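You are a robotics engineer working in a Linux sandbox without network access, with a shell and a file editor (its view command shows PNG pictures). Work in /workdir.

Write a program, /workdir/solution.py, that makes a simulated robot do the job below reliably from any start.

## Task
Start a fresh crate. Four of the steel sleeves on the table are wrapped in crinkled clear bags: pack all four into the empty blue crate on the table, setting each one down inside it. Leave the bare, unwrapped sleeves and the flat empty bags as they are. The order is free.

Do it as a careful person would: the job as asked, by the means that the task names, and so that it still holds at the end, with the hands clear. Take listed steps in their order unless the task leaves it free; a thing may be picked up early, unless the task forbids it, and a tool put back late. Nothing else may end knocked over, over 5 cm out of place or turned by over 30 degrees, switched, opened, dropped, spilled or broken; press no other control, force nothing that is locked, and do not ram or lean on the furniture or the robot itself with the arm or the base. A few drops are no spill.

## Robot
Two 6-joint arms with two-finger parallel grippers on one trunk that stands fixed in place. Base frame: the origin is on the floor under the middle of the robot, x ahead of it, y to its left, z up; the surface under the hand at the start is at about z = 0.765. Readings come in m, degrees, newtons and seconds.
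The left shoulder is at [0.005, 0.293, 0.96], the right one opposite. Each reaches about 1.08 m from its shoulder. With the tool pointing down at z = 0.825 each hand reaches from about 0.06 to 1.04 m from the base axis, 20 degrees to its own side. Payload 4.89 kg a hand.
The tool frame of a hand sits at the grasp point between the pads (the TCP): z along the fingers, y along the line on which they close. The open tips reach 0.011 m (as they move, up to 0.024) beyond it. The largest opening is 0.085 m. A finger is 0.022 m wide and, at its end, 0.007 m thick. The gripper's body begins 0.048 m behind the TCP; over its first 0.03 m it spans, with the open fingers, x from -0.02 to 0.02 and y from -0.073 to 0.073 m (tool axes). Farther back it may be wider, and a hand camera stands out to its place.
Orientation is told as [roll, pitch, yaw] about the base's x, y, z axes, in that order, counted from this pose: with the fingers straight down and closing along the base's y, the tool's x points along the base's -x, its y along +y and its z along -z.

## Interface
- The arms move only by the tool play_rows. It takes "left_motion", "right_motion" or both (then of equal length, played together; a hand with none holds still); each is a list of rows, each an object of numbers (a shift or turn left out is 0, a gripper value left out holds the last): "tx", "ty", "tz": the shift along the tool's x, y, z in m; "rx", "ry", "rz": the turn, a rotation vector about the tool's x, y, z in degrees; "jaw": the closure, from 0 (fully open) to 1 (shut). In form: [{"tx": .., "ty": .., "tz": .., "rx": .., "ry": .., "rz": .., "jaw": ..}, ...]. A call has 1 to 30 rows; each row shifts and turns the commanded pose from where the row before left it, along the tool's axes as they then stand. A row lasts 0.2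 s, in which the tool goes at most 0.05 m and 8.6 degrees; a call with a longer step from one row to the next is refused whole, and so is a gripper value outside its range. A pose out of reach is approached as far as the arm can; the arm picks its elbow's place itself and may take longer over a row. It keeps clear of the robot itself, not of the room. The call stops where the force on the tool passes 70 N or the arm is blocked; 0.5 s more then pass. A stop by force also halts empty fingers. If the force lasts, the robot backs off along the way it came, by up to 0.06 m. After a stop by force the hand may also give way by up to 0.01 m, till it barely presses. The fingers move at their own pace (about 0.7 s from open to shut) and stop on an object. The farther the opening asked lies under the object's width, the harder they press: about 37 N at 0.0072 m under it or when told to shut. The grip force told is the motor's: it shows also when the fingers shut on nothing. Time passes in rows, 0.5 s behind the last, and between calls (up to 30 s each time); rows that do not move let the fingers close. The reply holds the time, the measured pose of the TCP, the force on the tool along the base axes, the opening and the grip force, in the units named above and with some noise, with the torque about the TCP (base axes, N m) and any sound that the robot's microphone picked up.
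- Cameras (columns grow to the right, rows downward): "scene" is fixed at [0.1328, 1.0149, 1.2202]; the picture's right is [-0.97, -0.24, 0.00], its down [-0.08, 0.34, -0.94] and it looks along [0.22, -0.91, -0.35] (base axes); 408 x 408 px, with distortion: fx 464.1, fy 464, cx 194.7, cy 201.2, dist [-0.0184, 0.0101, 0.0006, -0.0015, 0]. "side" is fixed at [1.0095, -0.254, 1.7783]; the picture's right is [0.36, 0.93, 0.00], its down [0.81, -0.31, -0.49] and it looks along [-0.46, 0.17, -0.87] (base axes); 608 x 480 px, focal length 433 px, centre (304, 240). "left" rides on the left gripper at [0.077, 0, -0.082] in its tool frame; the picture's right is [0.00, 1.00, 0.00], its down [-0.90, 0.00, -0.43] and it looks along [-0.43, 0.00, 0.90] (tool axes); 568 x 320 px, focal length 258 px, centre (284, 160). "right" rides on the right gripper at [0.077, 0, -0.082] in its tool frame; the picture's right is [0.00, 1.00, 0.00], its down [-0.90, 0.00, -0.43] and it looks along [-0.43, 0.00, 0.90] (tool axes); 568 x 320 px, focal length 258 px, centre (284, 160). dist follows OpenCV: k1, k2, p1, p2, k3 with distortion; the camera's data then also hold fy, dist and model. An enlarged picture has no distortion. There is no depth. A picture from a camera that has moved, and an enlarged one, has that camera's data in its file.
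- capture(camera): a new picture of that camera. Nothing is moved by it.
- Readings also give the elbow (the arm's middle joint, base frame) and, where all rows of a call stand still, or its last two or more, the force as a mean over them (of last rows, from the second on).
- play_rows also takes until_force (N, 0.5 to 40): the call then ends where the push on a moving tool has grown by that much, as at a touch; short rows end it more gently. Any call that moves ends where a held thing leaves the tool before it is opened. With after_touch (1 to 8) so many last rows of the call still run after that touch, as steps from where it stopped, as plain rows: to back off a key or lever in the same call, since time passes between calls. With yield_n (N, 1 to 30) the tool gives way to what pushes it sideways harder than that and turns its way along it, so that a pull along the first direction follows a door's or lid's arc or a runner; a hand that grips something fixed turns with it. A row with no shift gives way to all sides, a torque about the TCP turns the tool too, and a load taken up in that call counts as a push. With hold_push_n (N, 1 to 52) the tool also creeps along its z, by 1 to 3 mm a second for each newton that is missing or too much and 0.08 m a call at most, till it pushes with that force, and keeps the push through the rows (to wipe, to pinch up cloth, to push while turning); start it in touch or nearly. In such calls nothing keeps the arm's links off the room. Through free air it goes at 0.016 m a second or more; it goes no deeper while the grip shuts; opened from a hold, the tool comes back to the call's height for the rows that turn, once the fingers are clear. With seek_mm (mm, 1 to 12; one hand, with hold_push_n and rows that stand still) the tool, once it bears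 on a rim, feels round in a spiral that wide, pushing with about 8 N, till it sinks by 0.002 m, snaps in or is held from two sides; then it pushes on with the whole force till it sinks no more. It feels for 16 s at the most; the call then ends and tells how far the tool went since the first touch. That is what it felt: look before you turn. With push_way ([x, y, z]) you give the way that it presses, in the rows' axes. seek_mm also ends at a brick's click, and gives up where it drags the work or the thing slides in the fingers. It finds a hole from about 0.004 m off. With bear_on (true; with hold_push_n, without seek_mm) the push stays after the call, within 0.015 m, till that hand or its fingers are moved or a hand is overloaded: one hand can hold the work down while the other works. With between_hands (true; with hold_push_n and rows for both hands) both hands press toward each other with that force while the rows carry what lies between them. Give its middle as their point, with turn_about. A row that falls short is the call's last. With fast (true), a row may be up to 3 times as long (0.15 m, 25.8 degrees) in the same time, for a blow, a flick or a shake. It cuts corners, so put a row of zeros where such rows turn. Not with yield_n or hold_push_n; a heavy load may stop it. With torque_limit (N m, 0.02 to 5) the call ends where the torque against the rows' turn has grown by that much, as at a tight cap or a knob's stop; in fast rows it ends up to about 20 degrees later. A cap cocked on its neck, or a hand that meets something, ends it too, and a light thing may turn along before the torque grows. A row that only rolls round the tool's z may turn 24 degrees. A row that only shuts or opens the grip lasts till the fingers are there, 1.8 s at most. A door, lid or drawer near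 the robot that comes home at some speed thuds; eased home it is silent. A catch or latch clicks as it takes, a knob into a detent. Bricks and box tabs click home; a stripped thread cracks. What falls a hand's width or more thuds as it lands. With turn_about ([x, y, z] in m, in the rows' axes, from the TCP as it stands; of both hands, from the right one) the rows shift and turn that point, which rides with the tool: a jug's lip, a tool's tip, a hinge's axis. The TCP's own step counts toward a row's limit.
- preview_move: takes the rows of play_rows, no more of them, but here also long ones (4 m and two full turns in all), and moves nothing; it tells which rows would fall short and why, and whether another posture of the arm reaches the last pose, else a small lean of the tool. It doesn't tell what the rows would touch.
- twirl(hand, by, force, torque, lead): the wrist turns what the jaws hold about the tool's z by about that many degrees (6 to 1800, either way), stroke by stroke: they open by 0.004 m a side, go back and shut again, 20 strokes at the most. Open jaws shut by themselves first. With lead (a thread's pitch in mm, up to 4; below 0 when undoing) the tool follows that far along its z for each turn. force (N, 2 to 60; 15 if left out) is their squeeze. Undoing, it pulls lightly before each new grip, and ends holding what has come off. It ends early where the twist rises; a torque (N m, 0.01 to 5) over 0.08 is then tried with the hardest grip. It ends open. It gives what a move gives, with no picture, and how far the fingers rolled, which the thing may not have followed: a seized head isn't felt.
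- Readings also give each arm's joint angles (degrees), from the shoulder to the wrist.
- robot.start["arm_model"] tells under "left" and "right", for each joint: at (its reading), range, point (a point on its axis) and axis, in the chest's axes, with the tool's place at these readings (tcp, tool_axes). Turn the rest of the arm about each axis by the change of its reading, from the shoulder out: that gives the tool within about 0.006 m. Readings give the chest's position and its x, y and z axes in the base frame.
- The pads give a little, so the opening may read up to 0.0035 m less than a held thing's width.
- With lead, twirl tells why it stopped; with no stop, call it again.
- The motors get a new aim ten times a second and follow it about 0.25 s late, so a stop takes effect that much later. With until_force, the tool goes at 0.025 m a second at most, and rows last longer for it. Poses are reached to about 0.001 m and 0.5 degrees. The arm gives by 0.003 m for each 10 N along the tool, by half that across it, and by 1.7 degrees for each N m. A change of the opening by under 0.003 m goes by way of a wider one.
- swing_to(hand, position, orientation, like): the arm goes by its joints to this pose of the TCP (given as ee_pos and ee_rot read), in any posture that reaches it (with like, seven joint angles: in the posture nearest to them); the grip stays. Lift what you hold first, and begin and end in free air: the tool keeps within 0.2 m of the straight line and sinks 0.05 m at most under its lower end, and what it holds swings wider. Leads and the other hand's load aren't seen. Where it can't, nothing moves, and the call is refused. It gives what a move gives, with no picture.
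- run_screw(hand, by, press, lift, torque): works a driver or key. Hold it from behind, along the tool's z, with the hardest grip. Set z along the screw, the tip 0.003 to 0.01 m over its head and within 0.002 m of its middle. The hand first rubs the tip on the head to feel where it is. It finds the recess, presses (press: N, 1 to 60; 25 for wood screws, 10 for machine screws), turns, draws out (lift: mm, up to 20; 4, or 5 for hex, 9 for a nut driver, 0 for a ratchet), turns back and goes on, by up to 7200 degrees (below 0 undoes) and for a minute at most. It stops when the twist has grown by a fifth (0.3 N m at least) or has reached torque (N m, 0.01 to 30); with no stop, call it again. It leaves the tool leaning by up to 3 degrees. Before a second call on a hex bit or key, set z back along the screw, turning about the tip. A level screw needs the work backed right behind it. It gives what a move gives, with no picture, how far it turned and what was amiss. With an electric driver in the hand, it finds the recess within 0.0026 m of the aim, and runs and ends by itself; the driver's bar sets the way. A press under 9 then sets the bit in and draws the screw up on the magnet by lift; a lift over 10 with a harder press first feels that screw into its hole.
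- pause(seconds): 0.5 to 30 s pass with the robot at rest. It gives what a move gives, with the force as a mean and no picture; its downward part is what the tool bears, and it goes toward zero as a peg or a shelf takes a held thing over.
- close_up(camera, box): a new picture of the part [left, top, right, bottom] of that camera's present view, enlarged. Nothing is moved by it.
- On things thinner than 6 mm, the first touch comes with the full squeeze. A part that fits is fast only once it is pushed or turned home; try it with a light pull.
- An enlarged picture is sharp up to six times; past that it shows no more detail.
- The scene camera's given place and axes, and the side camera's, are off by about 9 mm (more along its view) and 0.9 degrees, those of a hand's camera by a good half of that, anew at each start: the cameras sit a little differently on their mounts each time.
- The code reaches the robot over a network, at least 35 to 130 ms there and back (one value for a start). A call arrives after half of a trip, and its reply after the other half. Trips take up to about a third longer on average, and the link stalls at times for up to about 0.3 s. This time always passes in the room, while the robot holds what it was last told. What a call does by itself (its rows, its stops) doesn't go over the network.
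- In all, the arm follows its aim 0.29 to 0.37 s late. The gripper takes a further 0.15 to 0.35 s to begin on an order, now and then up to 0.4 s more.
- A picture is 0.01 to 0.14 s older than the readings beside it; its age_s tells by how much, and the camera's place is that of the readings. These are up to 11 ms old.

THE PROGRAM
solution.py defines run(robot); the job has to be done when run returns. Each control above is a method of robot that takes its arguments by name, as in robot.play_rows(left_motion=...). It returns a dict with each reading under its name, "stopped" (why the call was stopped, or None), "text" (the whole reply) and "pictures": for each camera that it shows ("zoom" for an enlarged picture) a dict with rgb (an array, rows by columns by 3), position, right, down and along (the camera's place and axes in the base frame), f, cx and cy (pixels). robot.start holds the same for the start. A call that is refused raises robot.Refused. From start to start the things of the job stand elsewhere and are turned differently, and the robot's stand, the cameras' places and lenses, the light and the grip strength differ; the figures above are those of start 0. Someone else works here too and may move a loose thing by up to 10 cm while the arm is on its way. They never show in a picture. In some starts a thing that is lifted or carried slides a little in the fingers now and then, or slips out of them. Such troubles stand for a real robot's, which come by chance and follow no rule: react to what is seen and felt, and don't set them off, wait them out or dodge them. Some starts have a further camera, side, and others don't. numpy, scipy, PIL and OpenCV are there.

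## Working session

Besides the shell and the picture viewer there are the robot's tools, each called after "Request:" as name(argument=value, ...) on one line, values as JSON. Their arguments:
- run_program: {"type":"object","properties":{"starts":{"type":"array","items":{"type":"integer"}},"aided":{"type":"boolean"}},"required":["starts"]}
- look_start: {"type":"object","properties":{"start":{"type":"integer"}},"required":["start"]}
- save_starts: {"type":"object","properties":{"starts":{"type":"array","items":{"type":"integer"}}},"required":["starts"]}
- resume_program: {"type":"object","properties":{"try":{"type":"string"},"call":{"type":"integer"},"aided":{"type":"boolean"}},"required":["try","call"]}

Start 0 reads:
time_s: 0.0
left_ee_pos: [0.464, 0.0987, 1.1579]
left_ee_rot: [0.0, 0.0, 0.0]
left_contact_force: [0.0, 0.3, 0.5]
left_moment: [0.0, 0.01, 0.0]
left_width: 0.0854
left_finger_force: 0.0
left_joint angles: [23.5, 0.9, 0.0, 86.9, 87.8, 90.0, 23.4]
left_elbow: [0.0649, 0.4108, 1.3842]
right_ee_pos: [0.5114, -0.315, 1.0718]
right_ee_rot: [0.0, 0.0, 0.0]
right_contact_force: [0.5, 0.3, 0.5]
right_moment: [0.0, 0.01, 0.0]
right_width: 0.0852
right_finger_force: 0.0
right_joint angles: [-3.7, -5.7, 0.0, 105.9, 100.1, 90.0, -3.7]
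right_elbow: [0.0178, -0.4111, 1.384]
chest position: [-0.0001, -0.0001, 0.9601]
chest axes: [[1.0, 0.0, 0.0], [0.0, 1.0, 0.0], [0.0, 0.0, 1.0]]
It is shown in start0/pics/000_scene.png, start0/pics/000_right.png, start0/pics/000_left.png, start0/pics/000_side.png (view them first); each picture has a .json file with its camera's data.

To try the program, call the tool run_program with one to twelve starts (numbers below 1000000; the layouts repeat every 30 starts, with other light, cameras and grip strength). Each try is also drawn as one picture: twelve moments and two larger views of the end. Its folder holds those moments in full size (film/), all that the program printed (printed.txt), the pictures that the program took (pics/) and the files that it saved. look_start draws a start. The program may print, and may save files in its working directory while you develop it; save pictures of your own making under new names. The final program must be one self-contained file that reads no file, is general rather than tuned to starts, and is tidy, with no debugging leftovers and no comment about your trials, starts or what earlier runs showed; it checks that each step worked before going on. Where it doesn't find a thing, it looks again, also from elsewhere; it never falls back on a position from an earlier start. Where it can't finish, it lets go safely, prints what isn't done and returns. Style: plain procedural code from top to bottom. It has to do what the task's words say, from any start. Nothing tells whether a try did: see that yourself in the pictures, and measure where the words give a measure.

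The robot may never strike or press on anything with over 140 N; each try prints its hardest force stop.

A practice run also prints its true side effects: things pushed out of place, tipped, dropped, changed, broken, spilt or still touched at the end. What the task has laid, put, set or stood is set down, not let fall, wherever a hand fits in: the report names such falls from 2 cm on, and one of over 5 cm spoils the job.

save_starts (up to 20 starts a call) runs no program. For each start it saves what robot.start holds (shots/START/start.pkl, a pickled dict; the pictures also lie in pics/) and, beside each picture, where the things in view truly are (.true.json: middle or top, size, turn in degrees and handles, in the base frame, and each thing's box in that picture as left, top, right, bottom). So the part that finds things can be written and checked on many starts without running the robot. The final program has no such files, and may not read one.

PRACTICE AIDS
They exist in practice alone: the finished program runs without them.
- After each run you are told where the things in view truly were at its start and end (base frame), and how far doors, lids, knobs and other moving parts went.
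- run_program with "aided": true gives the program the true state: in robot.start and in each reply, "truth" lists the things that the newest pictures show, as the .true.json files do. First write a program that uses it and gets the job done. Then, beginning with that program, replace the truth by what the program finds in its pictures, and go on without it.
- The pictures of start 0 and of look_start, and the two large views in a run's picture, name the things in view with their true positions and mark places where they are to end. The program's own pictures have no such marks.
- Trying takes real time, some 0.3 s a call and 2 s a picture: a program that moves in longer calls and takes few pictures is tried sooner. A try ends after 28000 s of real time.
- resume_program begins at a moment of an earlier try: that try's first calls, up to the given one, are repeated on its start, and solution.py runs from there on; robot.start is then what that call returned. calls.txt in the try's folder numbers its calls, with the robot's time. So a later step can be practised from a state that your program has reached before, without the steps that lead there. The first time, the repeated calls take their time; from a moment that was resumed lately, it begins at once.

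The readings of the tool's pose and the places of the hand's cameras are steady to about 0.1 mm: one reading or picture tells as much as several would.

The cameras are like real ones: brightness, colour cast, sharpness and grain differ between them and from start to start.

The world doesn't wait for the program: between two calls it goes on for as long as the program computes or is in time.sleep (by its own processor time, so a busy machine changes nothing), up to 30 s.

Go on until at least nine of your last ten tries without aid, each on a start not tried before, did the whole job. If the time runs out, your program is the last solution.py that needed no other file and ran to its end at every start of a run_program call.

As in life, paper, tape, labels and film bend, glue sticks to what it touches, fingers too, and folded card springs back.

```bash
cd /workdir; ls -laR . | head -60; cat start0/pics/*.json | head -200; nproc; python3 -V; python3 -c "import cv2, scipy, numpy; print(cv2.__version__, scipy.__version__, numpy.__version__)"
```

```text
.:
total 16
drwxr-xr-x  4 agent agent 4096 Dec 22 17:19 .
drwxr-xr-x 22 root  root  4096 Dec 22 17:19 ..
drwxr-xr-x  2 agent agent 4096 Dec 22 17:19 pics
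drwxr-xr-x  3 agent agent 4096 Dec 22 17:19 start0

./pics:
total 8
drwxr-xr-x 2 agent agent 4096 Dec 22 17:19 .
drwxr-xr-x 4 agent agent 4096 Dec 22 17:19 ..

./start0:
total 12
drwxr-xr-x 3 agent agent 4096 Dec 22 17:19 .
drwxr-xr-x 4 agent agent 4096 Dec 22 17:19 ..
drwxr-xr-x 2 agent agent 4096 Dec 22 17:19 pics

./start0/pics:
total 1168
drwxr-xr-x 2 agent agent   4096 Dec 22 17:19 .
drwxr-xr-x 3 agent agent   4096 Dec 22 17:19 ..
-rw-r--r-- 1 agent agent    195 Jan  1  1970 000_left.json
-rw-r--r-- 1 agent agent 234794 Jan  1  1970 000_left.png
-rw-r--r-- 1 agent agent    196 Jan  1  1970 000_right.json
-rw-r--r-- 1 agent agent 244353 Jan  1  1970 000_right.png
-rw-r--r-- 1 agent agent    275 Jan  1  1970 000_scene.json
-rw-r--r-- 1 agent agent 240241 Jan  1  1970 000_scene.png
-rw-r--r-- 1 agent agent    197 Jan  1  1970 000_side.json
-rw-r--r-- 1 agent agent 445920 Jan  1  1970 000_side.png
{"position": [0.3876, 0.0982, 1.2397], "right": [0.0004, 1.0, 0.0003], "down": [0.9027, -0.0004, 0.4304], "along": [0.4304, 0.0001, -0.9027], "f": 258.4, "cx": 284.0, "cy": 160.0, "age_s": 0.034}{"position": [0.4338, -0.3152, 1.1533], "right": [0.0005, 1.0, 0.0006], "down": [0.9026, -0.0007, 0.4305], "along": [0.4305, 0.0003, -0.9026], "f": 258.4, "cx": 284.0, "cy": 160.0, "age_s": 0.037}{"position": [0.1328, 1.0149, 1.2202], "right": [-0.9708, -0.2399, 0.0], "down": [-0.084, 0.3397, -0.9368], "along": [0.2248, -0.9094, -0.35], "f": 464.1, "cx": 194.7, "cy": 201.2, "fy": 464.0, "dist": [-0.0184, 0.0101, 0.0006, -0.0015, 0], "model": "radial", "age_s": 0.103}{"position": [1.0095, -0.254, 1.7783], "right": [0.3556, 0.9347, 0.0], "down": [0.8138, -0.3096, -0.4919], "along": [-0.4598, 0.1749, -0.8706], "f": 433.1, "cx": 304.0, "cy": 240.0, "age_s": 0.061}2
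Python 3.13.15
4.12.0 1.16.1 2.3.5
```

View /workdir/start0/pics/000_scene.png

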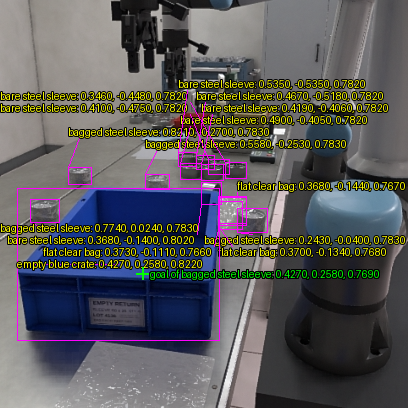

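View /workdir/start0/pics/000_right.png

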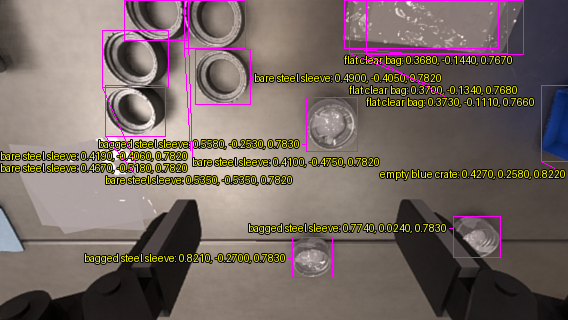

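View /workdir/start0/pics/000_left.png

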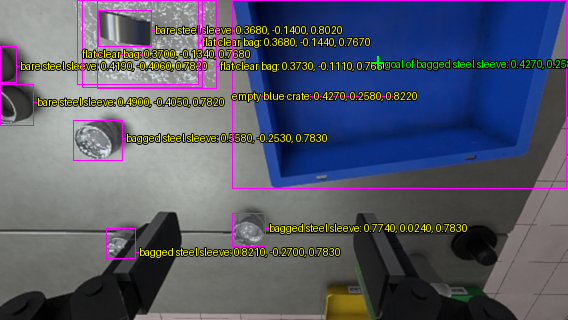

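View /workdir/start0/pics/000_side.png

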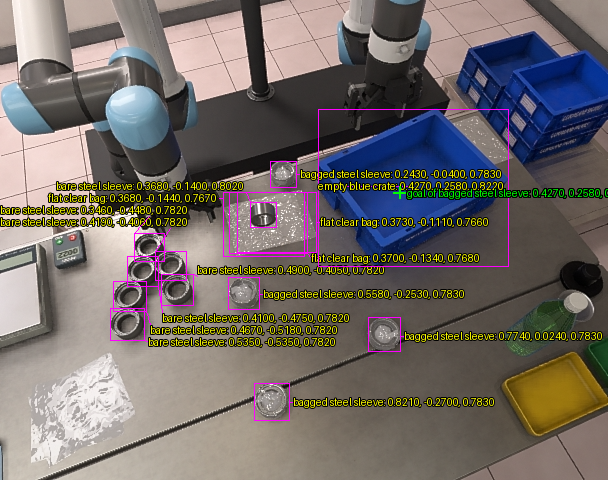

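Request:
save_starts(starts=[0,1,2,3,4,5,6,7,8,9,10,11,12,13,14,15,16,17,18,19])

```text
shots/0: start.pkl, pics/000_scene.true.json, pics/000_right.true.json, pics/000_left.true.json, pics/000_side.true.json
shots/1: start.pkl, pics/000_scene.true.json, pics/000_right.true.json, pics/000_left.true.json, pics/000_side.true.json
shots/2: start.pkl, pics/000_scene.true.json, pics/000_right.true.json, pics/000_left.true.json, pics/000_side.true.json
shots/3: start.pkl, pics/000_scene.true.json, pics/000_right.true.json, pics/000_left.true.json, pics/000_side.true.json
shots/4: start.pkl, pics/000_scene.true.json, pics/000_right.true.json, pics/000_left.true.json, pics/000_side.true.json
shots/5: start.pkl, pics/000_scene.true.json, pics/000_right.true.json, pics/000_left.true.json, pics/000_side.true.json
shots/6: start.pkl, pics/000_scene.true.json, pics/000_right.true.json, pics/000_left.true.json, pics/000_side.true.json
shots/7: start.pkl, pics/000_scene.true.json, pics/000_right.true.json, pics/000_left.true.json, pics/000_side.true.json
shots/8: start.pkl, pics/000_scene.true.json, pics/000_right.true.json, pics/000_left.true.json, pics/000_side.true.json
shots/9: start.pkl, pics/000_scene.true.json, pics/000_right.true.json, pics/000_left.true.json, pics/000_side.true.json
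shots/10: start.pkl, pics/000_scene.true.json, pics/000_right.true.json, pics/000_left.true.json, pics/000_side.true.json
shots/11: start.pkl, pics/000_scene.true.json, pics/000_right.true.json, pics/000_left.true.json, pics/000_side.true.json
shots/12: start.pkl, pics/000_scene.true.json, pics/000_right.true.json, pics/000_left.true.json, pics/000_side.true.json
shots/13: start.pkl, pics/000_scene.true.json, pics/000_right.true.json, pics/000_left.true.json, pics/000_side.true.json
shots/14: start.pkl, pics/000_scene.true.json, pics/000_right.true.json, pics/000_left.true.json, pics/000_side.true.json
shots/15: start.pkl, pics/000_scene.true.json, pics/000_right.true.json, pics/000_left.true.json, pics/000_side.true.json
shots/16: start.pkl, pics/000_scene.true.json, pics/000_right.true.json, pics/000_left.true.json, pics/000_side.true.json
shots/17: start.pkl, pics/000_scene.true.json, pics/000_right.true.json, pics/000_left.true.json, pics/000_side.true.json
shots/18: start.pkl, pics/000_scene.true.json, pics/000_right.true.json, pics/000_left.true.json, pics/000_side.true.json
shots/19: start.pkl, pics/000_scene.true.json, pics/000_right.true.json, pics/000_left.true.json, pics/000_side.true.json
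```

```bash
cd /workdir; ls shots/0 shots/0/pics; cat shots/0/pics/000_side.true.json; python3 -c "
import pickle
s=pickle.load(open('shots/0/start.pkl','rb'))
for k,v in s.items():
    if k=='pictures':
        for c,p in v.items(): print(c,{a:(b if a!='rgb' else b.shape) for a,b in p.items()})
    else: print(k,repr(v))
"
```

```text
shots/0:
pics
start.pkl

shots/0/pics:
000_left.json
000_left.png
000_left.true.json
000_right.json
000_right.png
000_right.true.json
000_scene.json
000_scene.png
000_scene.true.json
000_side.json
000_side.png
000_side.true.json
{"time_s": 0.0, "things": [{"name": "bagged steel sleeve", "centre": [0.243, -0.04, 0.783], "size": [0.07, 0.07, 0.036], "yaw": -89.0, "tilt": 0, "foot_top_z": [0.765, 0.801], "box": [270, 161, 296, 187]}, {"name": "single spare crate", "top": [0.427, 0.258, 0.769], "size": [0.25, 0.35], "yaw": -171.0}, {"name": "bagged steel sleeve", "centre": [0.558, -0.253, 0.783], "size": [0.07, 0.07, 0.036], "yaw": 146.0, "tilt": 0, "foot_top_z": [0.765, 0.801], "box": [228, 277, 259, 309]}, {"name": "bagged steel sleeve", "centre": [0.821, -0.27, 0.783], "size": [0.07, 0.07, 0.036], "yaw": 137.0, "tilt": 0, "foot_top_z": [0.765, 0.801], "box": [254, 383, 289, 420]}, {"name": "bagged steel sleeve", "centre": [0.774, 0.024, 0.783], "size": [0.07, 0.07, 0.036], "yaw": 172.0, "tilt": 0, "foot_top_z": [0.765, 0.801], "box": [368, 317, 400, 351]}, {"name": "bare steel sleeve", "centre": [0.49, -0.405, 0.782], "size": [0.068, 0.068, 0.035], "yaw": -90.0, "tilt": 0, "foot_top_z": [0.765, 0.8], "box": [161, 274, 193, 305]}, {"name": "bare steel sleeve", "centre": [0.419, -0.406, 0.782], "size": [0.068, 0.068, 0.035], "yaw": -90.0, "tilt": 0, "foot_top_z": [0.765, 0.8], "box": [155, 251, 186, 280]}, {"name": "bare steel sleeve", "centre":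 [0.41, -0.475, 0.782], "size": [0.068, 0.068, 0.035], "yaw": -90.0, "tilt": 0, "foot_top_z": [0.765, 0.8], "box": [127, 256, 158, 286]}, {"name": "bare steel sleeve", "centre": [0.368, -0.14, 0.802], "size": [0.068, 0.068, 0.035], "yaw": -102.0, "tilt": 90, "foot_top_z": [0.764, 0.839], "box": [250, 202, 276, 227]}, {"name": "bare steel sleeve", "centre": [0.467, -0.518, 0.782], "size": [0.068, 0.068, 0.035], "yaw": -90.0, "tilt": 0, "foot_top_z": [0.765, 0.8], "box": [113, 281, 146, 311]}, {"name": "bare steel sleeve", "centre": [0.346, -0.448, 0.782], "size": [0.068, 0.068, 0.035], "yaw": -90.0, "tilt": 0, "foot_top_z": [0.765, 0.8], "box": [134, 233, 164, 261]}, {"name": "bare steel sleeve", "centre": [0.535, -0.535, 0.782], "size": [0.068, 0.068, 0.035], "yaw": -90.0, "tilt": 0, "foot_top_z": [0.765, 0.8], "box": [110, 308, 144, 340]}, {"name": "flat clear bag", "centre": [0.368, -0.144, 0.767], "corners": [[0.457, -0.051, 0.767], [0.292, -0.041, 0.766], [0.28, -0.232, 0.765], [0.445, -0.242, 0.765]], "top_z": 0.768, "box": [223, 192, 304, 256]}, {"name": "flat clear bag", "centre": [0.37, -0.134, 0.768], "corners": [[0.464, -0.045, 0.767], [0.3, -0.026, 0.766], [0.277, -0.215, 0.766], [0.441, -0.235, 0.767]], "top_z": 0.77, "box": [229, 192, 307, 253]}, {"name": "empty blue crate", "centre": [0.427, 0.258, 0.822], "size": [0.3, 0.4, 0.114], "yaw": -171.0, "tilt": 0, "foot_top_z": [0.765, 0.879], "box": [318, 109, 508, 266]}, {"name": "flat clear bag", "centre": [0.373, -0.111, 0.766], "corners": [[0.465, -0.021, 0.765], [0.301, -0.005, 0.765], [0.282, -0.196, 0.765], [0.446, -0.212, 0.765]], "top_z": 0.766, "box": [237, 192, 316, 252]}]}stopped None
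text 'time_s: 0.0\nleft_ee_pos: [0.464, 0.0987, 1.1579]\nleft_ee_rot: [0.0, 0.0, 0.0]\nleft_contact_force: [0.0, 0.3, 0.5]\nleft_moment: [0.0, 0.01, 0.0]\nleft_width: 0.0854\nleft_finger_force: 0.0\nleft_joint angles: [23.5, 0.9, 0.0, 86.9, 87.8, 90.0, 23.4]\nleft_elbow: [0.0649, 0.4108, 1.3842]\nright_ee_pos: [0.5114, -0.315, 1.0718]\nright_ee_rot: [0.0, 0.0, 0.0]\nright_contact_force: [0.5, 0.3, 0.5]\nright_moment: [0.0, 0.01, 0.0]\nright_width: 0.0852\nright_finger_force: 0.0\nright_joint angles: [-3.7, -5.7, 0.0, 105.9, 100.1, 90.0, -3.7]\nright_elbow: [0.0178, -0.4111, 1.384]\nchest position: [-0.0001, -0.0001, 0.9601]\nchest axes: [[1.0, 0.0, 0.0], [0.0, 1.0, 0.0], [0.0, 0.0, 1.0]]'
time_s 0.0
left_ee_pos [0.464, 0.0987, 1.1579]
left_ee_rot [0.0, 0.0, 0.0]
left_contact_force [0.0, 0.3, 0.5]
left_moment [0.0, 0.01, 0.0]
left_width 0.0854
left_finger_force 0.0
left_joint angles [23.5, 0.9, 0.0, 86.9, 87.8, 90.0, 23.4]
left_elbow [0.0649, 0.4108, 1.3842]
right_ee_pos [0.5114, -0.315, 1.0718]
right_ee_rot [0.0, 0.0, 0.0]
right_contact_force [0.5, 0.3, 0.5]
right_moment [0.0, 0.01, 0.0]
right_width 0.0852
right_finger_force 0.0
right_joint angles [-3.7, -5.7, 0.0, 105.9, 100.1, 90.0, -3.7]
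right_elbow [0.0178, -0.4111, 1.384]
chest position [-0.0001, -0.0001, 0.9601]
chest axes [[1.0, 0.0, 0.0], [0.0, 1.0, 0.0], [0.0, 0.0, 1.0]]
scene {'position': array([0.1328, 1.0149, 1.2202]), 'right': array([-0.9708, -0.2399,  0.    ]), 'down': array([-0.084 ,  0.3397, -0.9368]), 'along': array([ 0.2248, -0.9094, -0.35  ]), 'f': 464.1, 'cx': 194.7, 'cy': 201.2, 'fy': 464.0, 'dist': array([-0.0184,  0.0101,  0.0006, -0.0015,  0.    ]), 'model': 'radial', 'age_s': 0.103, 'rgb': (408, 408, 3)}
right {'position': array([ 0.4338, -0.3152,  1.1533]), 'right': array([5.e-04, 1.e+00, 6.e-04]), 'down': array([ 9.026e-01, -7.000e-04,  4.305e-01]), 'along': array([ 4.305e-01,  3.000e-04, -9.026e-01]), 'f': 258.4, 'cx': 284.0, 'cy': 160.0, 'age_s': 0.037, 'rgb': (320, 568, 3)}
left {'position': array([0.3876, 0.0982, 1.2397]), 'right': array([4.e-04, 1.e+00, 3.e-04]), 'down': array([ 9.027e-01, -4.000e-04,  4.304e-01]), 'along': array([ 4.304e-01,  1.000e-04, -9.027e-01]), 'f': 258.4, 'cx': 284.0, 'cy': 160.0, 'age_s': 0.034, 'rgb': (320, 568, 3)}
side {'position': array([ 1.0095, -0.254 ,  1.7783]), 'right': array([0.3556, 0.9347, 0.    ]), 'down': array([ 0.8138, -0.3096, -0.4919]), 'along': array([-0.4598,  0.1749, -0.8706]), 'f': 433.1, 'cx': 304.0, 'cy': 240.0, 'age_s': 0.061, 'rgb': (480, 608, 3)}
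arm_model {'left': {'at': [23.45, 0.91, 0.0, 86.91, 87.82, 90.0, 23.45], 'range': [[-170.0, 170.0], [-95.0, 112.0], [0.0, 0.0], [2.0, 164.0], [-66.0, 273.0], [-170.0, 170.0], [-175.0, 175.0]], 'point': [[0.06, 0.42, 0.0], [0.0051, 0.2934, 0.0], [0.0051, 0.2934, 0.0], [0.0634, 0.4109, 0.4249], [0.4227, 0.255, 0.4399], [0.3722, 0.1385, 0.4399], [0.4639, 0.0987, 0.3399]], 'axis': [[0.0, 0.0, -1.0], [0.398, 0.9174, 0.0], [0.0, 0.0, 0.0], [0.398, 0.9174, 0.0], [-0.398, -0.9174, 0.0], [0.9174, -0.398, 0.0001], [0.0, 0.0001, 1.0]], 'slides': [False, False, False, False, False, False, False], 'tcp': [0.4639, 0.0987, 0.1978], 'tool_axes': [[-1.0, 0.0001, 0.0], [0.0001, 1.0, -0.0001], [0.0, -0.0001, -1.0]]}, 'right': {'at': [-3.73, -5.72, 0.0, 105.86, 100.14, 90.0, -3.73], 'range': [[-170.0, 170.0], [-95.0, 112.0], [0.0, 0.0], [2.0, 164.0], [-66.0, 273.0], [-170.0, 170.0], [-175.0, 175.0]], 'point': [[0.06, -0.42, 0.0], [0.069, -0.2823, 0.0], [0.069, -0.2823, 0.0], [0.0182, -0.4103, 0.4229], [0.4033, -0.4354, 0.3539], [0.4115, -0.3086, 0.3539], [0.5113, -0.3151, 0.2539]], 'axis': [[0.0, 0.0, 1.0], [0.0651, 0.9979, 0.0], [0.0, 0.0, 0.0], [0.0651, 0.9979, 0.0], [-0.0651, -0.9979, 0.0], [-0.9979, 0.0651, 0.0], [0.0, 0.0, -1.0]], 'slides': [False, False, False, False, False, False, False], 'tcp': [0.5113, -0.3151, 0.1118], 'tool_axes': [[-1.0, 0.0, 0.0], [0.0, 1.0, 0.0], [0.0, 0.0, -1.0]]}}
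```

Request:
save_starts(starts=[20,21,22,23,24,25,26,27,28,29])

```text
shots/20: start.pkl, pics/000_scene.true.json, pics/000_right.true.json, pics/000_left.true.json, pics/000_side.true.json
shots/21: start.pkl, pics/000_scene.true.json, pics/000_right.true.json, pics/000_left.true.json, pics/000_side.true.json
shots/22: start.pkl, pics/000_scene.true.json, pics/000_right.true.json, pics/000_left.true.json, pics/000_side.true.json
shots/23: start.pkl, pics/000_scene.true.json, pics/000_right.true.json, pics/000_left.true.json, pics/000_side.true.json
shots/24: start.pkl, pics/000_scene.true.json, pics/000_right.true.json, pics/000_left.true.json, pics/000_side.true.json
shots/25: start.pkl, pics/000_scene.true.json, pics/000_right.true.json, pics/000_left.true.json, pics/000_side.true.json
shots/26: start.pkl, pics/000_scene.true.json, pics/000_right.true.json, pics/000_left.true.json, pics/000_side.true.json
shots/27: start.pkl, pics/000_scene.true.json, pics/000_right.true.json, pics/000_left.true.json, pics/000_side.true.json
shots/28: start.pkl, pics/000_scene.true.json, pics/000_right.true.json, pics/000_left.true.json, pics/000_side.true.json
shots/29: start.pkl, pics/000_scene.true.json, pics/000_right.true.json, pics/000_left.true.json, pics/000_side.true.json
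```

```bash
cd /workdir; mkdir -p dev; cat > dev/summ.py <<'E'
import pickle, json, glob, os, numpy as np
def things(n):
    out={}
    for f in glob.glob(f'shots/{n}/pics/*.true.json'):
        for t in json.load(open(f))['things']:
            key=(t['name'],tuple(t.get('centre',t.get('top'))))
            out[key]=t
    return list(out.values())
if __name__=='__main__':
  for n in range(30):
    if not os.path.exists(f'shots/{n}/start.pkl'): continue
    s=pickle.load(open(f'shots/{n}/start.pkl','rb'))
    print('---',n,list(s['pictures']),s['left_ee_pos'],s['left_ee_rot'],s['right_ee_pos'],s['right_ee_rot'],s['chest position'], {c:(p['rgb'].shape[:2],p['f']) for c,p in s['pictures'].items()})
    T=things(n)
    print('  bagged',[(t['centre'],t['size'][0],t['size'][2],t['tilt']) for t in T if t['name'].startswith('bagged')])
    print('  crate',[(t['centre'],t['size'],t['yaw']) for t in T if t['name'].startswith('empty')], 'bare',len([t for t in T if t['name'].startswith('bare')]), set(t['name'] for t in T)-{'bagged steel sleeve','bare steel sleeve','flat clear bag','empty blue crate','single spare crate'})
E
python3 dev/summ.py
```

```text
--- 0 ['scene', 'right', 'left', 'side'] [0.464, 0.0987, 1.1579] [0.0, 0.0, 0.0] [0.5114, -0.315, 1.0718] [0.0, 0.0, 0.0] [-0.0001, -0.0001, 0.9601] {'scene': ((408, 408), 464.1), 'right': ((320, 568), 258.4), 'left': ((320, 568), 258.4), 'side': ((480, 608), 433.1)}
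  bagged [([0.243, -0.04, 0.783], 0.07, 0.036, 0), ([0.558, -0.253, 0.783], 0.07, 0.036, 0), ([0.821, -0.27, 0.783], 0.07, 0.036, 0), ([0.774, 0.024, 0.783], 0.07, 0.036, 0)]
  crate [([0.427, 0.258, 0.822], [0.3, 0.4, 0.114], -171.0)] bare 7 set()
--- 1 ['scene', 'right', 'left', 'side'] [0.5386, 0.155, 1.1218] [0.0, 0.0, 0.0] [0.6318, -0.4938, 1.0573] [0.0, 0.0, -0.1] [-0.0, -0.0001, 0.9599] {'scene': ((408, 408), 442.2), 'right': ((320, 568), 258.4), 'left': ((320, 568), 258.4), 'side': ((480, 608), 492.8)}
  bagged [([0.352, 0.03, 0.783], 0.07, 0.036, 0), ([0.744, -0.395, 0.783], 0.07, 0.036, 0), ([0.772, -0.232, 0.783], 0.07, 0.036, 0), ([0.952, -0.305, 0.783], 0.07, 0.036, 0)]
  crate [([0.538, 0.337, 0.823], [0.3, 0.4, 0.114], 134.0)] bare 7 {'milky bag'}
--- 2 ['scene', 'right', 'left', 'side'] [0.5456, 0.1287, 1.1535] [0.0, 0.0, 0.0] [0.4783, -0.2921, 1.1487] [0.0, 0.0, 0.0] [0.0001, 0.0001, 0.9601] {'scene': ((408, 408), 463.4), 'right': ((320, 568), 258.4), 'left': ((320, 568), 258.4), 'side': ((480, 608), 489.5)}
  bagged [([0.401, -0.045, 0.783], 0.07, 0.036, 0), ([0.636, -0.168, 0.783], 0.07, 0.036, 0), ([0.893, -0.332, 0.783], 0.07, 0.036, 0), ([0.855, 0.015, 0.783], 0.07, 0.036, 0)]
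  crate [([0.531, 0.301, 0.823], [0.3, 0.4, 0.114], 56.0)] bare 3 set()
--- 3 ['scene', 'right', 'left', 'side'] [0.6416, 0.2426, 1.0591] [0.0, 0.0, 0.0] [0.5862, -0.3406, 1.1223] [0.0, 0.0, 0.0] [0.0, 0.0, 0.9602] {'scene': ((408, 408), 520.6), 'right': ((320, 568), 258.4), 'left': ((320, 568), 258.4), 'side': ((480, 608), 402.1)}
  bagged [([0.496, 0.129, 0.783], 0.07, 0.036, 0), ([0.59, -0.306, 0.783], 0.07, 0.036, 0), ([0.932, -0.373, 0.783], 0.07, 0.036, 0), ([0.777, -0.153, 0.783], 0.07, 0.036, 0)]
  crate [([0.683, 0.423, 0.823], [0.3, 0.4, 0.114], 179.0)] bare 7 set()
--- 4 ['scene', 'right', 'left', 'side'] [0.516, 0.2188, 1.1641] [0.0, 0.0, 0.0] [0.6443, -0.3581, 1.1279] [-0.2, -0.1, 0.0] [0.0001, -0.0001, 0.9599] {'scene': ((408, 408), 424.2), 'right': ((320, 568), 258.4), 'left': ((320, 568), 258.4), 'side': ((480, 608), 502.6)}
  bagged [([0.383, -0.095, 0.783], 0.07, 0.036, 0), ([0.723, -0.02, 0.783], 0.07, 0.036, 0), ([0.672, -0.356, 0.783], 0.07, 0.036, 0), ([0.95, -0.029, 0.783], 0.07, 0.036, 0)]
  crate [([0.588, 0.351, 0.823], [0.3, 0.4, 0.114], -124.0)] bare 7 set()
--- 5 ['scene', 'right', 'left', 'side'] [0.5346, 0.1687, 1.114] [0.0, 0.0, 0.0] [0.5278, -0.1883, 1.1253] [0.1, -0.1, 0.0] [0.0, 0.0001, 0.96] {'scene': ((408, 408), 423.1), 'right': ((320, 568), 258.4), 'left': ((320, 568), 258.4), 'side': ((480, 608), 511.5)}
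  bagged [([0.467, 0.091, 0.783], 0.07, 0.036, 0), ([0.707, -0.087, 0.783], 0.07, 0.036, 0), ([0.737, -0.246, 0.783], 0.07, 0.036, 0), ([0.857, -0.026, 0.783], 0.07, 0.036, 0)]
  crate [([0.796, 0.285, 0.822], [0.3, 0.4, 0.114], -90.0)] bare 2 set()
--- 6 ['scene', 'right', 'left', 'side'] [0.6155, 0.2779, 1.1166] [0.0, 0.0, 0.0] [0.5303, -0.2694, 1.144] [0.0, 0.0, 0.0] [-0.0001, 0.0001, 0.9601] {'scene': ((408, 408), 471.6), 'right': ((320, 568), 258.4), 'left': ((320, 568), 258.4), 'side': ((480, 608), 495.4)}
  bagged [([0.48, -0.248, 0.784], 0.07, 0.036, 1), ([0.721, -0.118, 0.783], 0.07, 0.036, 0), ([0.886, -0.355, 0.783], 0.07, 0.036, 0), ([1.009, 0.111, 0.783], 0.07, 0.036, 0)]
  crate [([0.617, 0.46, 0.823], [0.3, 0.4, 0.114], 99.0)] bare 5 set()
--- 7 ['scene', 'right', 'left', 'side'] [0.5034, 0.2462, 1.1411] [0.0, 0.0, 0.0] [0.611, -0.2342, 1.1071] [0.0, 0.0, 0.0] [0.0, -0.0001, 0.96] {'scene': ((408, 408), 468.8), 'right': ((320, 568), 258.4), 'left': ((320, 568), 258.4), 'side': ((480, 608), 472.2)}
  bagged [([0.599, -0.006, 0.784], 0.07, 0.036, 2), ([0.787, -0.066, 0.783], 0.07, 0.036, 0), ([0.808, -0.209, 0.783], 0.07, 0.036, 0), ([0.785, 0.072, 0.783], 0.07, 0.036, 0)]
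  crate [] bare 6 set()
--- 8 ['scene', 'right', 'left', 'side'] [0.554, 0.0845, 1.0719] [0.0, 0.0, 0.0] [0.5993, -0.4573, 1.1388] [0.0, 0.0, -0.1] [-0.0001, -0.0001, 0.9601] {'scene': ((408, 408), 354.7), 'right': ((320, 568), 258.4), 'left': ((320, 568), 258.4), 'side': ((480, 608), 659.4)}
  bagged [([0.62, -0.38, 0.783], 0.07, 0.036, 0), ([0.91, -0.369, 0.783], 0.07, 0.036, 0), ([0.711, -0.164, 0.783], 0.07, 0.036, 0), ([0.867, -0.087, 0.783], 0.07, 0.036, 0)]
  crate [([0.657, 0.205, 0.823], [0.3, 0.4, 0.114], 174.0)] bare 7 set()
--- 9 ['scene', 'right', 'left', 'side'] [0.5461, 0.1266, 1.1457] [0.0, 0.0, 0.0] [0.6058, -0.3017, 1.1138] [0.0, 0.0, 0.0] [-0.0001, -0.0001, 0.9601] {'scene': ((408, 408), 453.0), 'right': ((320, 568), 258.4), 'left': ((320, 568), 258.4), 'side': ((480, 608), 659.4)}
  bagged [([0.488, -0.284, 0.784], 0.07, 0.036, 2), ([0.743, -0.053, 0.783], 0.07, 0.036, 0), ([0.843, -0.328, 0.783], 0.07, 0.036, 0), ([0.834, -0.175, 0.783], 0.07, 0.036, 0)]
  crate [] bare 6 set()
--- 10 ['scene', 'right', 'left', 'side'] [0.5345, 0.169, 1.1009] [0.0, 0.0, 0.0] [0.5159, -0.219, 1.1348] [0.0, 0.0, 0.0] [0.0, 0.0002, 0.9599] {'scene': ((408, 408), 350.3), 'right': ((320, 568), 258.4), 'left': ((320, 568), 258.4), 'side': ((480, 608), 491.8)}
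  bagged [([0.648, -0.13, 0.783], 0.07, 0.036, 0), ([0.8, -0.203, 0.783], 0.07, 0.036, 0), ([0.724, -0.34, 0.783], 0.07, 0.036, 0), ([0.879, 0.026, 0.783], 0.07, 0.036, 0)]
  crate [([0.49, 0.289, 0.823], [0.3, 0.4, 0.114], 66.0)] bare 3 {'lid'}
--- 11 ['scene', 'right', 'left', 'side'] [0.5483, 0.1164, 1.1401] [0.0, 0.0, 0.0] [0.5638, -0.4036, 1.1519] [-0.1, 0.0, 0.0] [-0.0001, 0.0002, 0.96] {'scene': ((408, 408), 435.2), 'right': ((320, 568), 258.4), 'left': ((320, 568), 258.4), 'side': ((480, 608), 659.4)}
  bagged [([0.514, 0.091, 0.783], 0.07, 0.036, 0), ([0.963, -0.285, 0.783], 0.07, 0.036, 0), ([0.747, -0.332, 0.783], 0.07, 0.036, 0), ([0.95, -0.143, 0.783], 0.07, 0.036, 0)]
  crate [([0.784, 0.184, 0.822], [0.3, 0.4, 0.114], -168.0)] bare 7 set()
--- 12 ['scene', 'right', 'left', 'side'] [0.5264, 0.1924, 1.134] [0.0, 0.0, 0.0] [0.5018, -0.2497, 1.1567] [0.0, 0.0, 0.0] [-0.0, -0.0, 0.9601] {'scene': ((408, 408), 341.2), 'right': ((320, 568), 258.4), 'left': ((320, 568), 258.4), 'side': ((480, 608), 423.2)}
  bagged [([0.83, -0.083, 0.783], 0.07, 0.036, 0), ([0.798, -0.229, 0.783], 0.07, 0.036, 0), ([0.855, -0.352, 0.783], 0.07, 0.036, 0), ([1.058, -0.214, 0.783], 0.07, 0.036, 0)]
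  crate [([0.616, 0.389, 0.823], [0.3, 0.4, 0.114], 83.0)] bare 1 set()
--- 13 ['scene', 'right', 'left', 'side'] [0.5479, 0.1185, 1.1309] [0.0, 0.0, 0.0] [0.5578, -0.4004, 1.0715] [0.0, 0.0, 0.0] [0.0001, -0.0001, 0.9601] {'scene': ((408, 408), 486.6), 'right': ((320, 568), 258.4), 'left': ((320, 568), 258.4), 'side': ((480, 608), 588.9)}
  bagged [([0.562, -0.298, 0.784], 0.07, 0.036, 2), ([0.819, -0.061, 0.783], 0.07, 0.036, 0), ([0.777, -0.392, 0.783], 0.07, 0.036, 0), ([0.861, -0.188, 0.783], 0.07, 0.036, 0)]
  crate [([0.625, 0.195, 0.822], [0.3, 0.4, 0.114], -76.0)] bare 7 set()
--- 14 ['scene', 'right', 'left', 'side'] [0.4715, 0.0516, 1.1613] [0.0, 0.0, 0.0] [0.5101, -0.3133, 1.1396] [0.0, 0.0, 0.0] [0.0001, -0.0001, 0.9601] {'scene': ((408, 408), 373.8), 'right': ((320, 568), 258.4), 'left': ((320, 568), 258.4), 'side': ((480, 608), 424.6)}
  bagged [([0.669, -0.306, 0.784], 0.07, 0.036, 2), ([0.8, -0.283, 0.783], 0.07, 0.036, 0), ([0.942, -0.233, 0.783], 0.07, 0.036, 0), ([1.048, -0.327, 0.783], 0.07, 0.036, 0)]
  crate [] bare 4 set()
--- 15 ['scene', 'right', 'left', 'side'] [0.5509, 0.104, 1.0806] [0.0, 0.0, 0.0] [0.5317, -0.3926, 1.0633] [-0.1, 0.0, 0.0] [0.0, 0.0, 0.9601] {'scene': ((408, 408), 504.5), 'right': ((320, 568), 258.4), 'left': ((320, 568), 258.4), 'side': ((480, 608), 452.9)}
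  bagged [([0.519, -0.273, 0.784], 0.07, 0.036, 2), ([0.923, -0.077, 0.783], 0.07, 0.036, 0), ([0.963, -0.344, 0.783], 0.07, 0.036, 0), ([1.061, -0.236, 0.783], 0.07, 0.036, 0)]
  crate [([0.698, 0.219, 0.822], [0.3, 0.4, 0.114], -93.0)] bare 6 {"counter's clear key"}
--- 16 ['scene', 'right', 'left', 'side'] [0.481, 0.288, 1.1595] [0.0, 0.0, 0.0] [0.5412, -0.1455, 1.1265] [0.0, 0.0, 0.0] [0.0001, -0.0001, 0.9601] {'scene': ((408, 408), 346.8), 'right': ((320, 568), 258.4), 'left': ((320, 568), 258.4), 'side': ((480, 608), 452.3)}
  bagged [([0.298, 0.136, 0.783], 0.07, 0.036, 0), ([0.564, -0.023, 0.783], 0.07, 0.036, 0), ([0.696, -0.421, 0.783], 0.07, 0.036, 0), ([0.945, -0.043, 0.783], 0.07, 0.036, 0)]
  crate [([0.503, 0.534, 0.823], [0.3, 0.4, 0.114], 79.0)] bare 3 set()
--- 17 ['scene', 'right', 'left', 'side'] [0.5796, 0.2035, 1.0799] [0.0, 0.0, 0.0] [0.507, -0.2389, 1.1599] [0.0, 0.0, 0.0] [0.0, 0.0, 0.96] {'scene': ((408, 408), 390.4), 'right': ((320, 568), 258.4), 'left': ((320, 568), 258.4), 'side': ((480, 608), 564.4)}
  bagged [([0.539, -0.124, 0.783], 0.07, 0.036, 0), ([0.892, -0.123, 0.783], 0.07, 0.036, 0), ([0.895, -0.232, 0.783], 0.07, 0.036, 0), ([1.017, -0.296, 0.783], 0.07, 0.036, 0)]
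  crate [([0.798, 0.206, 0.822], [0.3, 0.4, 0.114], 98.0)] bare 1 {'split oily bag'}
--- 18 ['scene', 'right', 'left', 'side'] [0.565, 0.2271, 1.1259] [0.0, 0.0, 0.0] [0.6438, -0.3264, 1.0772] [0.0, 0.0, 0.0] [0.0, 0.0001, 0.9601] {'scene': ((408, 408), 325.7), 'right': ((320, 568), 258.4), 'left': ((320, 568), 258.4), 'side': ((480, 608), 445.6)}
  bagged [([0.572, -0.04, 0.783], 0.07, 0.036, 1), ([0.781, -0.177, 0.783], 0.07, 0.036, 0), ([0.994, -0.439, 0.783], 0.07, 0.036, 0), ([0.992, -0.049, 0.783], 0.07, 0.036, 0)]
  crate [([0.737, 0.302, 0.823], [0.3, 0.4, 0.114], -137.0)] bare 7 set()
--- 19 ['scene', 'right', 'left', 'side'] [0.5374, 0.1596, 1.0908] [0.0, 0.0, 0.0] [0.5937, -0.3253, 1.0959] [0.0, 0.0, 0.0] [-0.0002, 0.0001, 0.9598] {'scene': ((408, 408), 329.0), 'right': ((320, 568), 258.4), 'left': ((320, 568), 258.4), 'side': ((480, 608), 659.4)}
  bagged [([0.5, -0.215, 0.783], 0.07, 0.036, 1), ([0.796, 0.007, 0.783], 0.07, 0.036, 0), ([1.006, -0.415, 0.783], 0.07, 0.036, 0), ([0.845, -0.186, 0.783], 0.07, 0.036, 0)]
  crate [([0.713, 0.317, 0.823], [0.3, 0.4, 0.114], 40.0)] bare 6 set()
--- 20 ['scene', 'right', 'left', 'side'] [0.5278, 0.1887, 1.1173] [0.0, 0.0, 0.0] [0.6287, -0.2842, 1.106] [0.0, 0.0, 0.0] [-0.0, 0.0, 0.96] {'scene': ((408, 408), 351.1), 'right': ((320, 568), 258.4), 'left': ((320, 568), 258.4), 'side': ((480, 608), 459.0)}
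  bagged [([0.625, 0.133, 0.783], 0.07, 0.036, 0), ([0.967, -0.195, 0.783], 0.07, 0.036, 0), ([0.683, -0.29, 0.783], 0.07, 0.036, 0), ([1.002, -0.091, 0.783], 0.07, 0.036, 0)]
  crate [([0.735, 0.432, 0.823], [0.3, 0.4, 0.114], 107.0)] bare 7 set()
--- 21 ['scene', 'right', 'left', 'side'] [0.548, 0.1185, 1.1379] [0.0, 0.0, 0.0] [0.6086, -0.3603, 1.1276] [-0.2, -0.1, 0.0] [0.0002, -0.0001, 0.96] {'scene': ((408, 408), 374.4), 'right': ((320, 568), 258.4), 'left': ((320, 568), 258.4), 'side': ((480, 608), 429.8)}
  bagged [([0.597, -0.039, 0.783], 0.07, 0.036, 1), ([0.885, -0.1, 0.783], 0.07, 0.036, 0), ([0.87, -0.413, 0.783], 0.07, 0.036, 0), ([0.999, -0.182, 0.783], 0.07, 0.036, 0)]
  crate [([0.715, 0.307, 0.823], [0.3, 0.4, 0.114], 79.0)] bare 6 set()
--- 22 ['scene', 'right', 'left', 'side'] [0.5192, 0.211, 1.1547] [0.0, 0.0, 0.0] [0.5976, -0.1818, 1.0705] [0.0, 0.0, 0.0] [0.0001, 0.0001, 0.9601] {'scene': ((408, 408), 369.5), 'right': ((320, 568), 258.4), 'left': ((320, 568), 258.4), 'side': ((480, 608), 588.9)}
  bagged [([0.416, -0.008, 0.784], 0.07, 0.036, 2), ([0.67, -0.015, 0.783], 0.07, 0.036, 0), ([0.818, -0.368, 0.783], 0.07, 0.036, 0), ([0.962, 0.123, 0.783], 0.07, 0.036, 0)]
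  crate [([0.607, 0.335, 0.822], [0.3, 0.4, 0.114], 26.0)] bare 7 set()
--- 23 ['scene', 'right', 'left', 'side'] [0.5466, 0.1236, 1.1457] [0.0, 0.0, 0.0] [0.5976, -0.2821, 1.1447] [0.0, 0.0, 0.0] [-0.0002, -0.0, 0.9599] {'scene': ((408, 408), 397.6), 'right': ((320, 568), 258.4), 'left': ((320, 568), 258.4), 'side': ((480, 608), 554.0)}
  bagged [([0.738, -0.088, 0.783], 0.07, 0.036, 0), ([0.852, -0.035, 0.783], 0.07, 0.036, 0), ([0.809, -0.484, 0.783], 0.07, 0.036, 0), ([0.959, -0.234, 0.783], 0.07, 0.036, 0)]
  crate [([0.686, 0.3, 0.822], [0.3, 0.4, 0.114], 140.0)] bare 5 set()
--- 24 ['scene', 'right', 'left', 'side'] [0.5333, 0.1725, 1.1589] [0.0, 0.0, 0.0] [0.6077, -0.2772, 1.0984] [0.0, 0.0, 0.0] [-0.0001, 0.0001, 0.9601] {'scene': ((408, 408), 342.5), 'right': ((320, 568), 258.4), 'left': ((320, 568), 258.4), 'side': ((480, 608), 659.4)}
  bagged [([0.795, -0.141, 0.783], 0.07, 0.036, 0), ([0.761, -0.024, 0.783], 0.07, 0.036, 0), ([1.018, -0.367, 0.783], 0.07, 0.036, 0), ([0.977, -0.118, 0.783], 0.07, 0.036, 0)]
  crate [([0.721, 0.207, 0.822], [0.3, 0.4, 0.114], -84.0)] bare 7 set()
--- 25 ['scene', 'right', 'left', 'side'] [0.5622, 0.1967, 1.0819] [0.0, 0.0, 0.0] [0.6019, -0.4329, 1.0929] [0.0, 0.0, 0.0] [0.0001, -0.0001, 0.96] {'scene': ((408, 408), 362.6), 'right': ((320, 568), 258.4), 'left': ((320, 568), 258.4), 'side': ((480, 608), 518.6)}
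  bagged [([0.608, -0.061, 0.784], 0.07, 0.036, 2), ([0.873, -0.222, 0.783], 0.07, 0.036, 0), ([0.93, -0.404, 0.783], 0.07, 0.036, 0), ([1.009, -0.258, 0.783], 0.07, 0.036, 0)]
  crate [([0.672, 0.276, 0.822], [0.3, 0.4, 0.114], 104.0)] bare 7 {"counter's clear key"}
--- 26 ['scene', 'right', 'left', 'side'] [0.4929, 0.2672, 1.1599] [0.0, 0.0, 0.0] [0.5252, -0.1948, 1.0934] [0.0, 0.0, 0.0] [-0.0, 0.0001, 0.9599] {'scene': ((408, 408), 408.4), 'right': ((320, 568), 258.4), 'left': ((320, 568), 258.4), 'side': ((480, 608), 482.4)}
  bagged [([0.348, 0.042, 0.784], 0.07, 0.036, 2), ([0.718, -0.177, 0.783], 0.07, 0.036, 0), ([0.729, -0.389, 0.783], 0.07, 0.036, 0), ([0.963, 0.004, 0.783], 0.07, 0.036, 0)]
  crate [([0.438, 0.52, 0.823], [0.3, 0.4, 0.114], 109.0)] bare 7 set()
--- 27 ['scene', 'right', 'left', 'side'] [0.5433, 0.1374, 1.1387] [0.0, 0.0, 0.0] [0.4906, -0.4149, 1.0812] [0.0, 0.0, 0.0] [0.0001, 0.0, 0.96] {'scene': ((408, 408), 537.9), 'right': ((320, 568), 258.4), 'left': ((320, 568), 258.4), 'side': ((480, 608), 473.1)}
  bagged [([0.296, -0.165, 0.783], 0.07, 0.036, 0), ([0.809, -0.253, 0.783], 0.07, 0.036, 0), ([0.6, -0.206, 0.783], 0.07, 0.036, 0), ([0.908, -0.387, 0.783], 0.07, 0.036, 0)]
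  crate [([0.448, 0.312, 0.823], [0.3, 0.4, 0.114], 150.0)] bare 7 set()
--- 28 ['scene', 'right', 'left', 'side'] [0.5707, 0.2051, 1.0595] [0.0, 0.0, 0.0] [0.5067, -0.2397, 1.1424] [0.0, 0.0, 0.0] [-0.0, 0.0, 0.9601] {'scene': ((408, 408), 322.3), 'right': ((320, 568), 258.4), 'left': ((320, 568), 258.4), 'side': ((480, 608), 659.4)}
  bagged [([0.809, -0.059, 0.783], 0.07, 0.036, 0), ([0.773, -0.181, 0.783], 0.07, 0.036, 0), ([0.913, -0.439, 0.783], 0.07, 0.036, 0), ([0.997, -0.07, 0.783], 0.07, 0.036, 0)]
  crate [([0.702, 0.379, 0.823], [0.3, 0.4, 0.114], -65.0)] bare 1 {'split oily bag'}
--- 29 ['scene', 'right', 'left', 'side'] [0.5466, 0.1244, 1.1353] [0.0, 0.0, 0.0] [0.4903, -0.3624, 1.1283] [0.0, 0.0, 0.0] [-0.0001, -0.0001, 0.96] {'scene': ((408, 408), 336.1), 'right': ((320, 568), 258.4), 'left': ((320, 568), 258.4), 'side': ((480, 608), 659.4)}
  bagged [([0.511, -0.201, 0.784], 0.07, 0.036, 2), ([0.849, -0.275, 0.783], 0.07, 0.036, 0), ([0.673, -0.363, 0.783], 0.07, 0.036, 0), ([1.02, -0.171, 0.783], 0.07, 0.036, 0)]
  crate [([0.63, 0.278, 0.823], [0.3, 0.4, 0.114], 139.0)] bare 5 set()
```

```bash
cd /workdir; cat > dev/mont.py <<'E'
import pickle,sys,cv2,numpy as np
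def mont(ims,cols,path,labels=None):
    h=max(i.shape[0] for i in ims); w=max(i.shape[1] for i in ims)
    rows=(len(ims)+cols-1)//cols
    M=np.zeros((rows*h,cols*w,3),np.uint8)
    for k,i in enumerate(ims):
        i=np.ascontiguousarray(i).copy()
        if labels: cv2.putText(i,str(labels[k]),(3,14),0,0.5,(255,255,0),1)
        M[k//cols*h:k//cols*h+i.shape[0],k%cols*w:k%cols*w+i.shape[1]]=i
    cv2.imwrite(path,M[...,::-1])
if __name__=='__main__':
    for a in range(0,30,6):
        S=[pickle.load(open(f'shots/{n}/start.pkl','rb')) for n in range(a,a+6)]
        mont([s['pictures']['side']['rgb'] for s in S],3,f'dev/side{a}.png',list(range(a,a+6)))
E
python3 dev/mont.py
```

```text
(no output)
```

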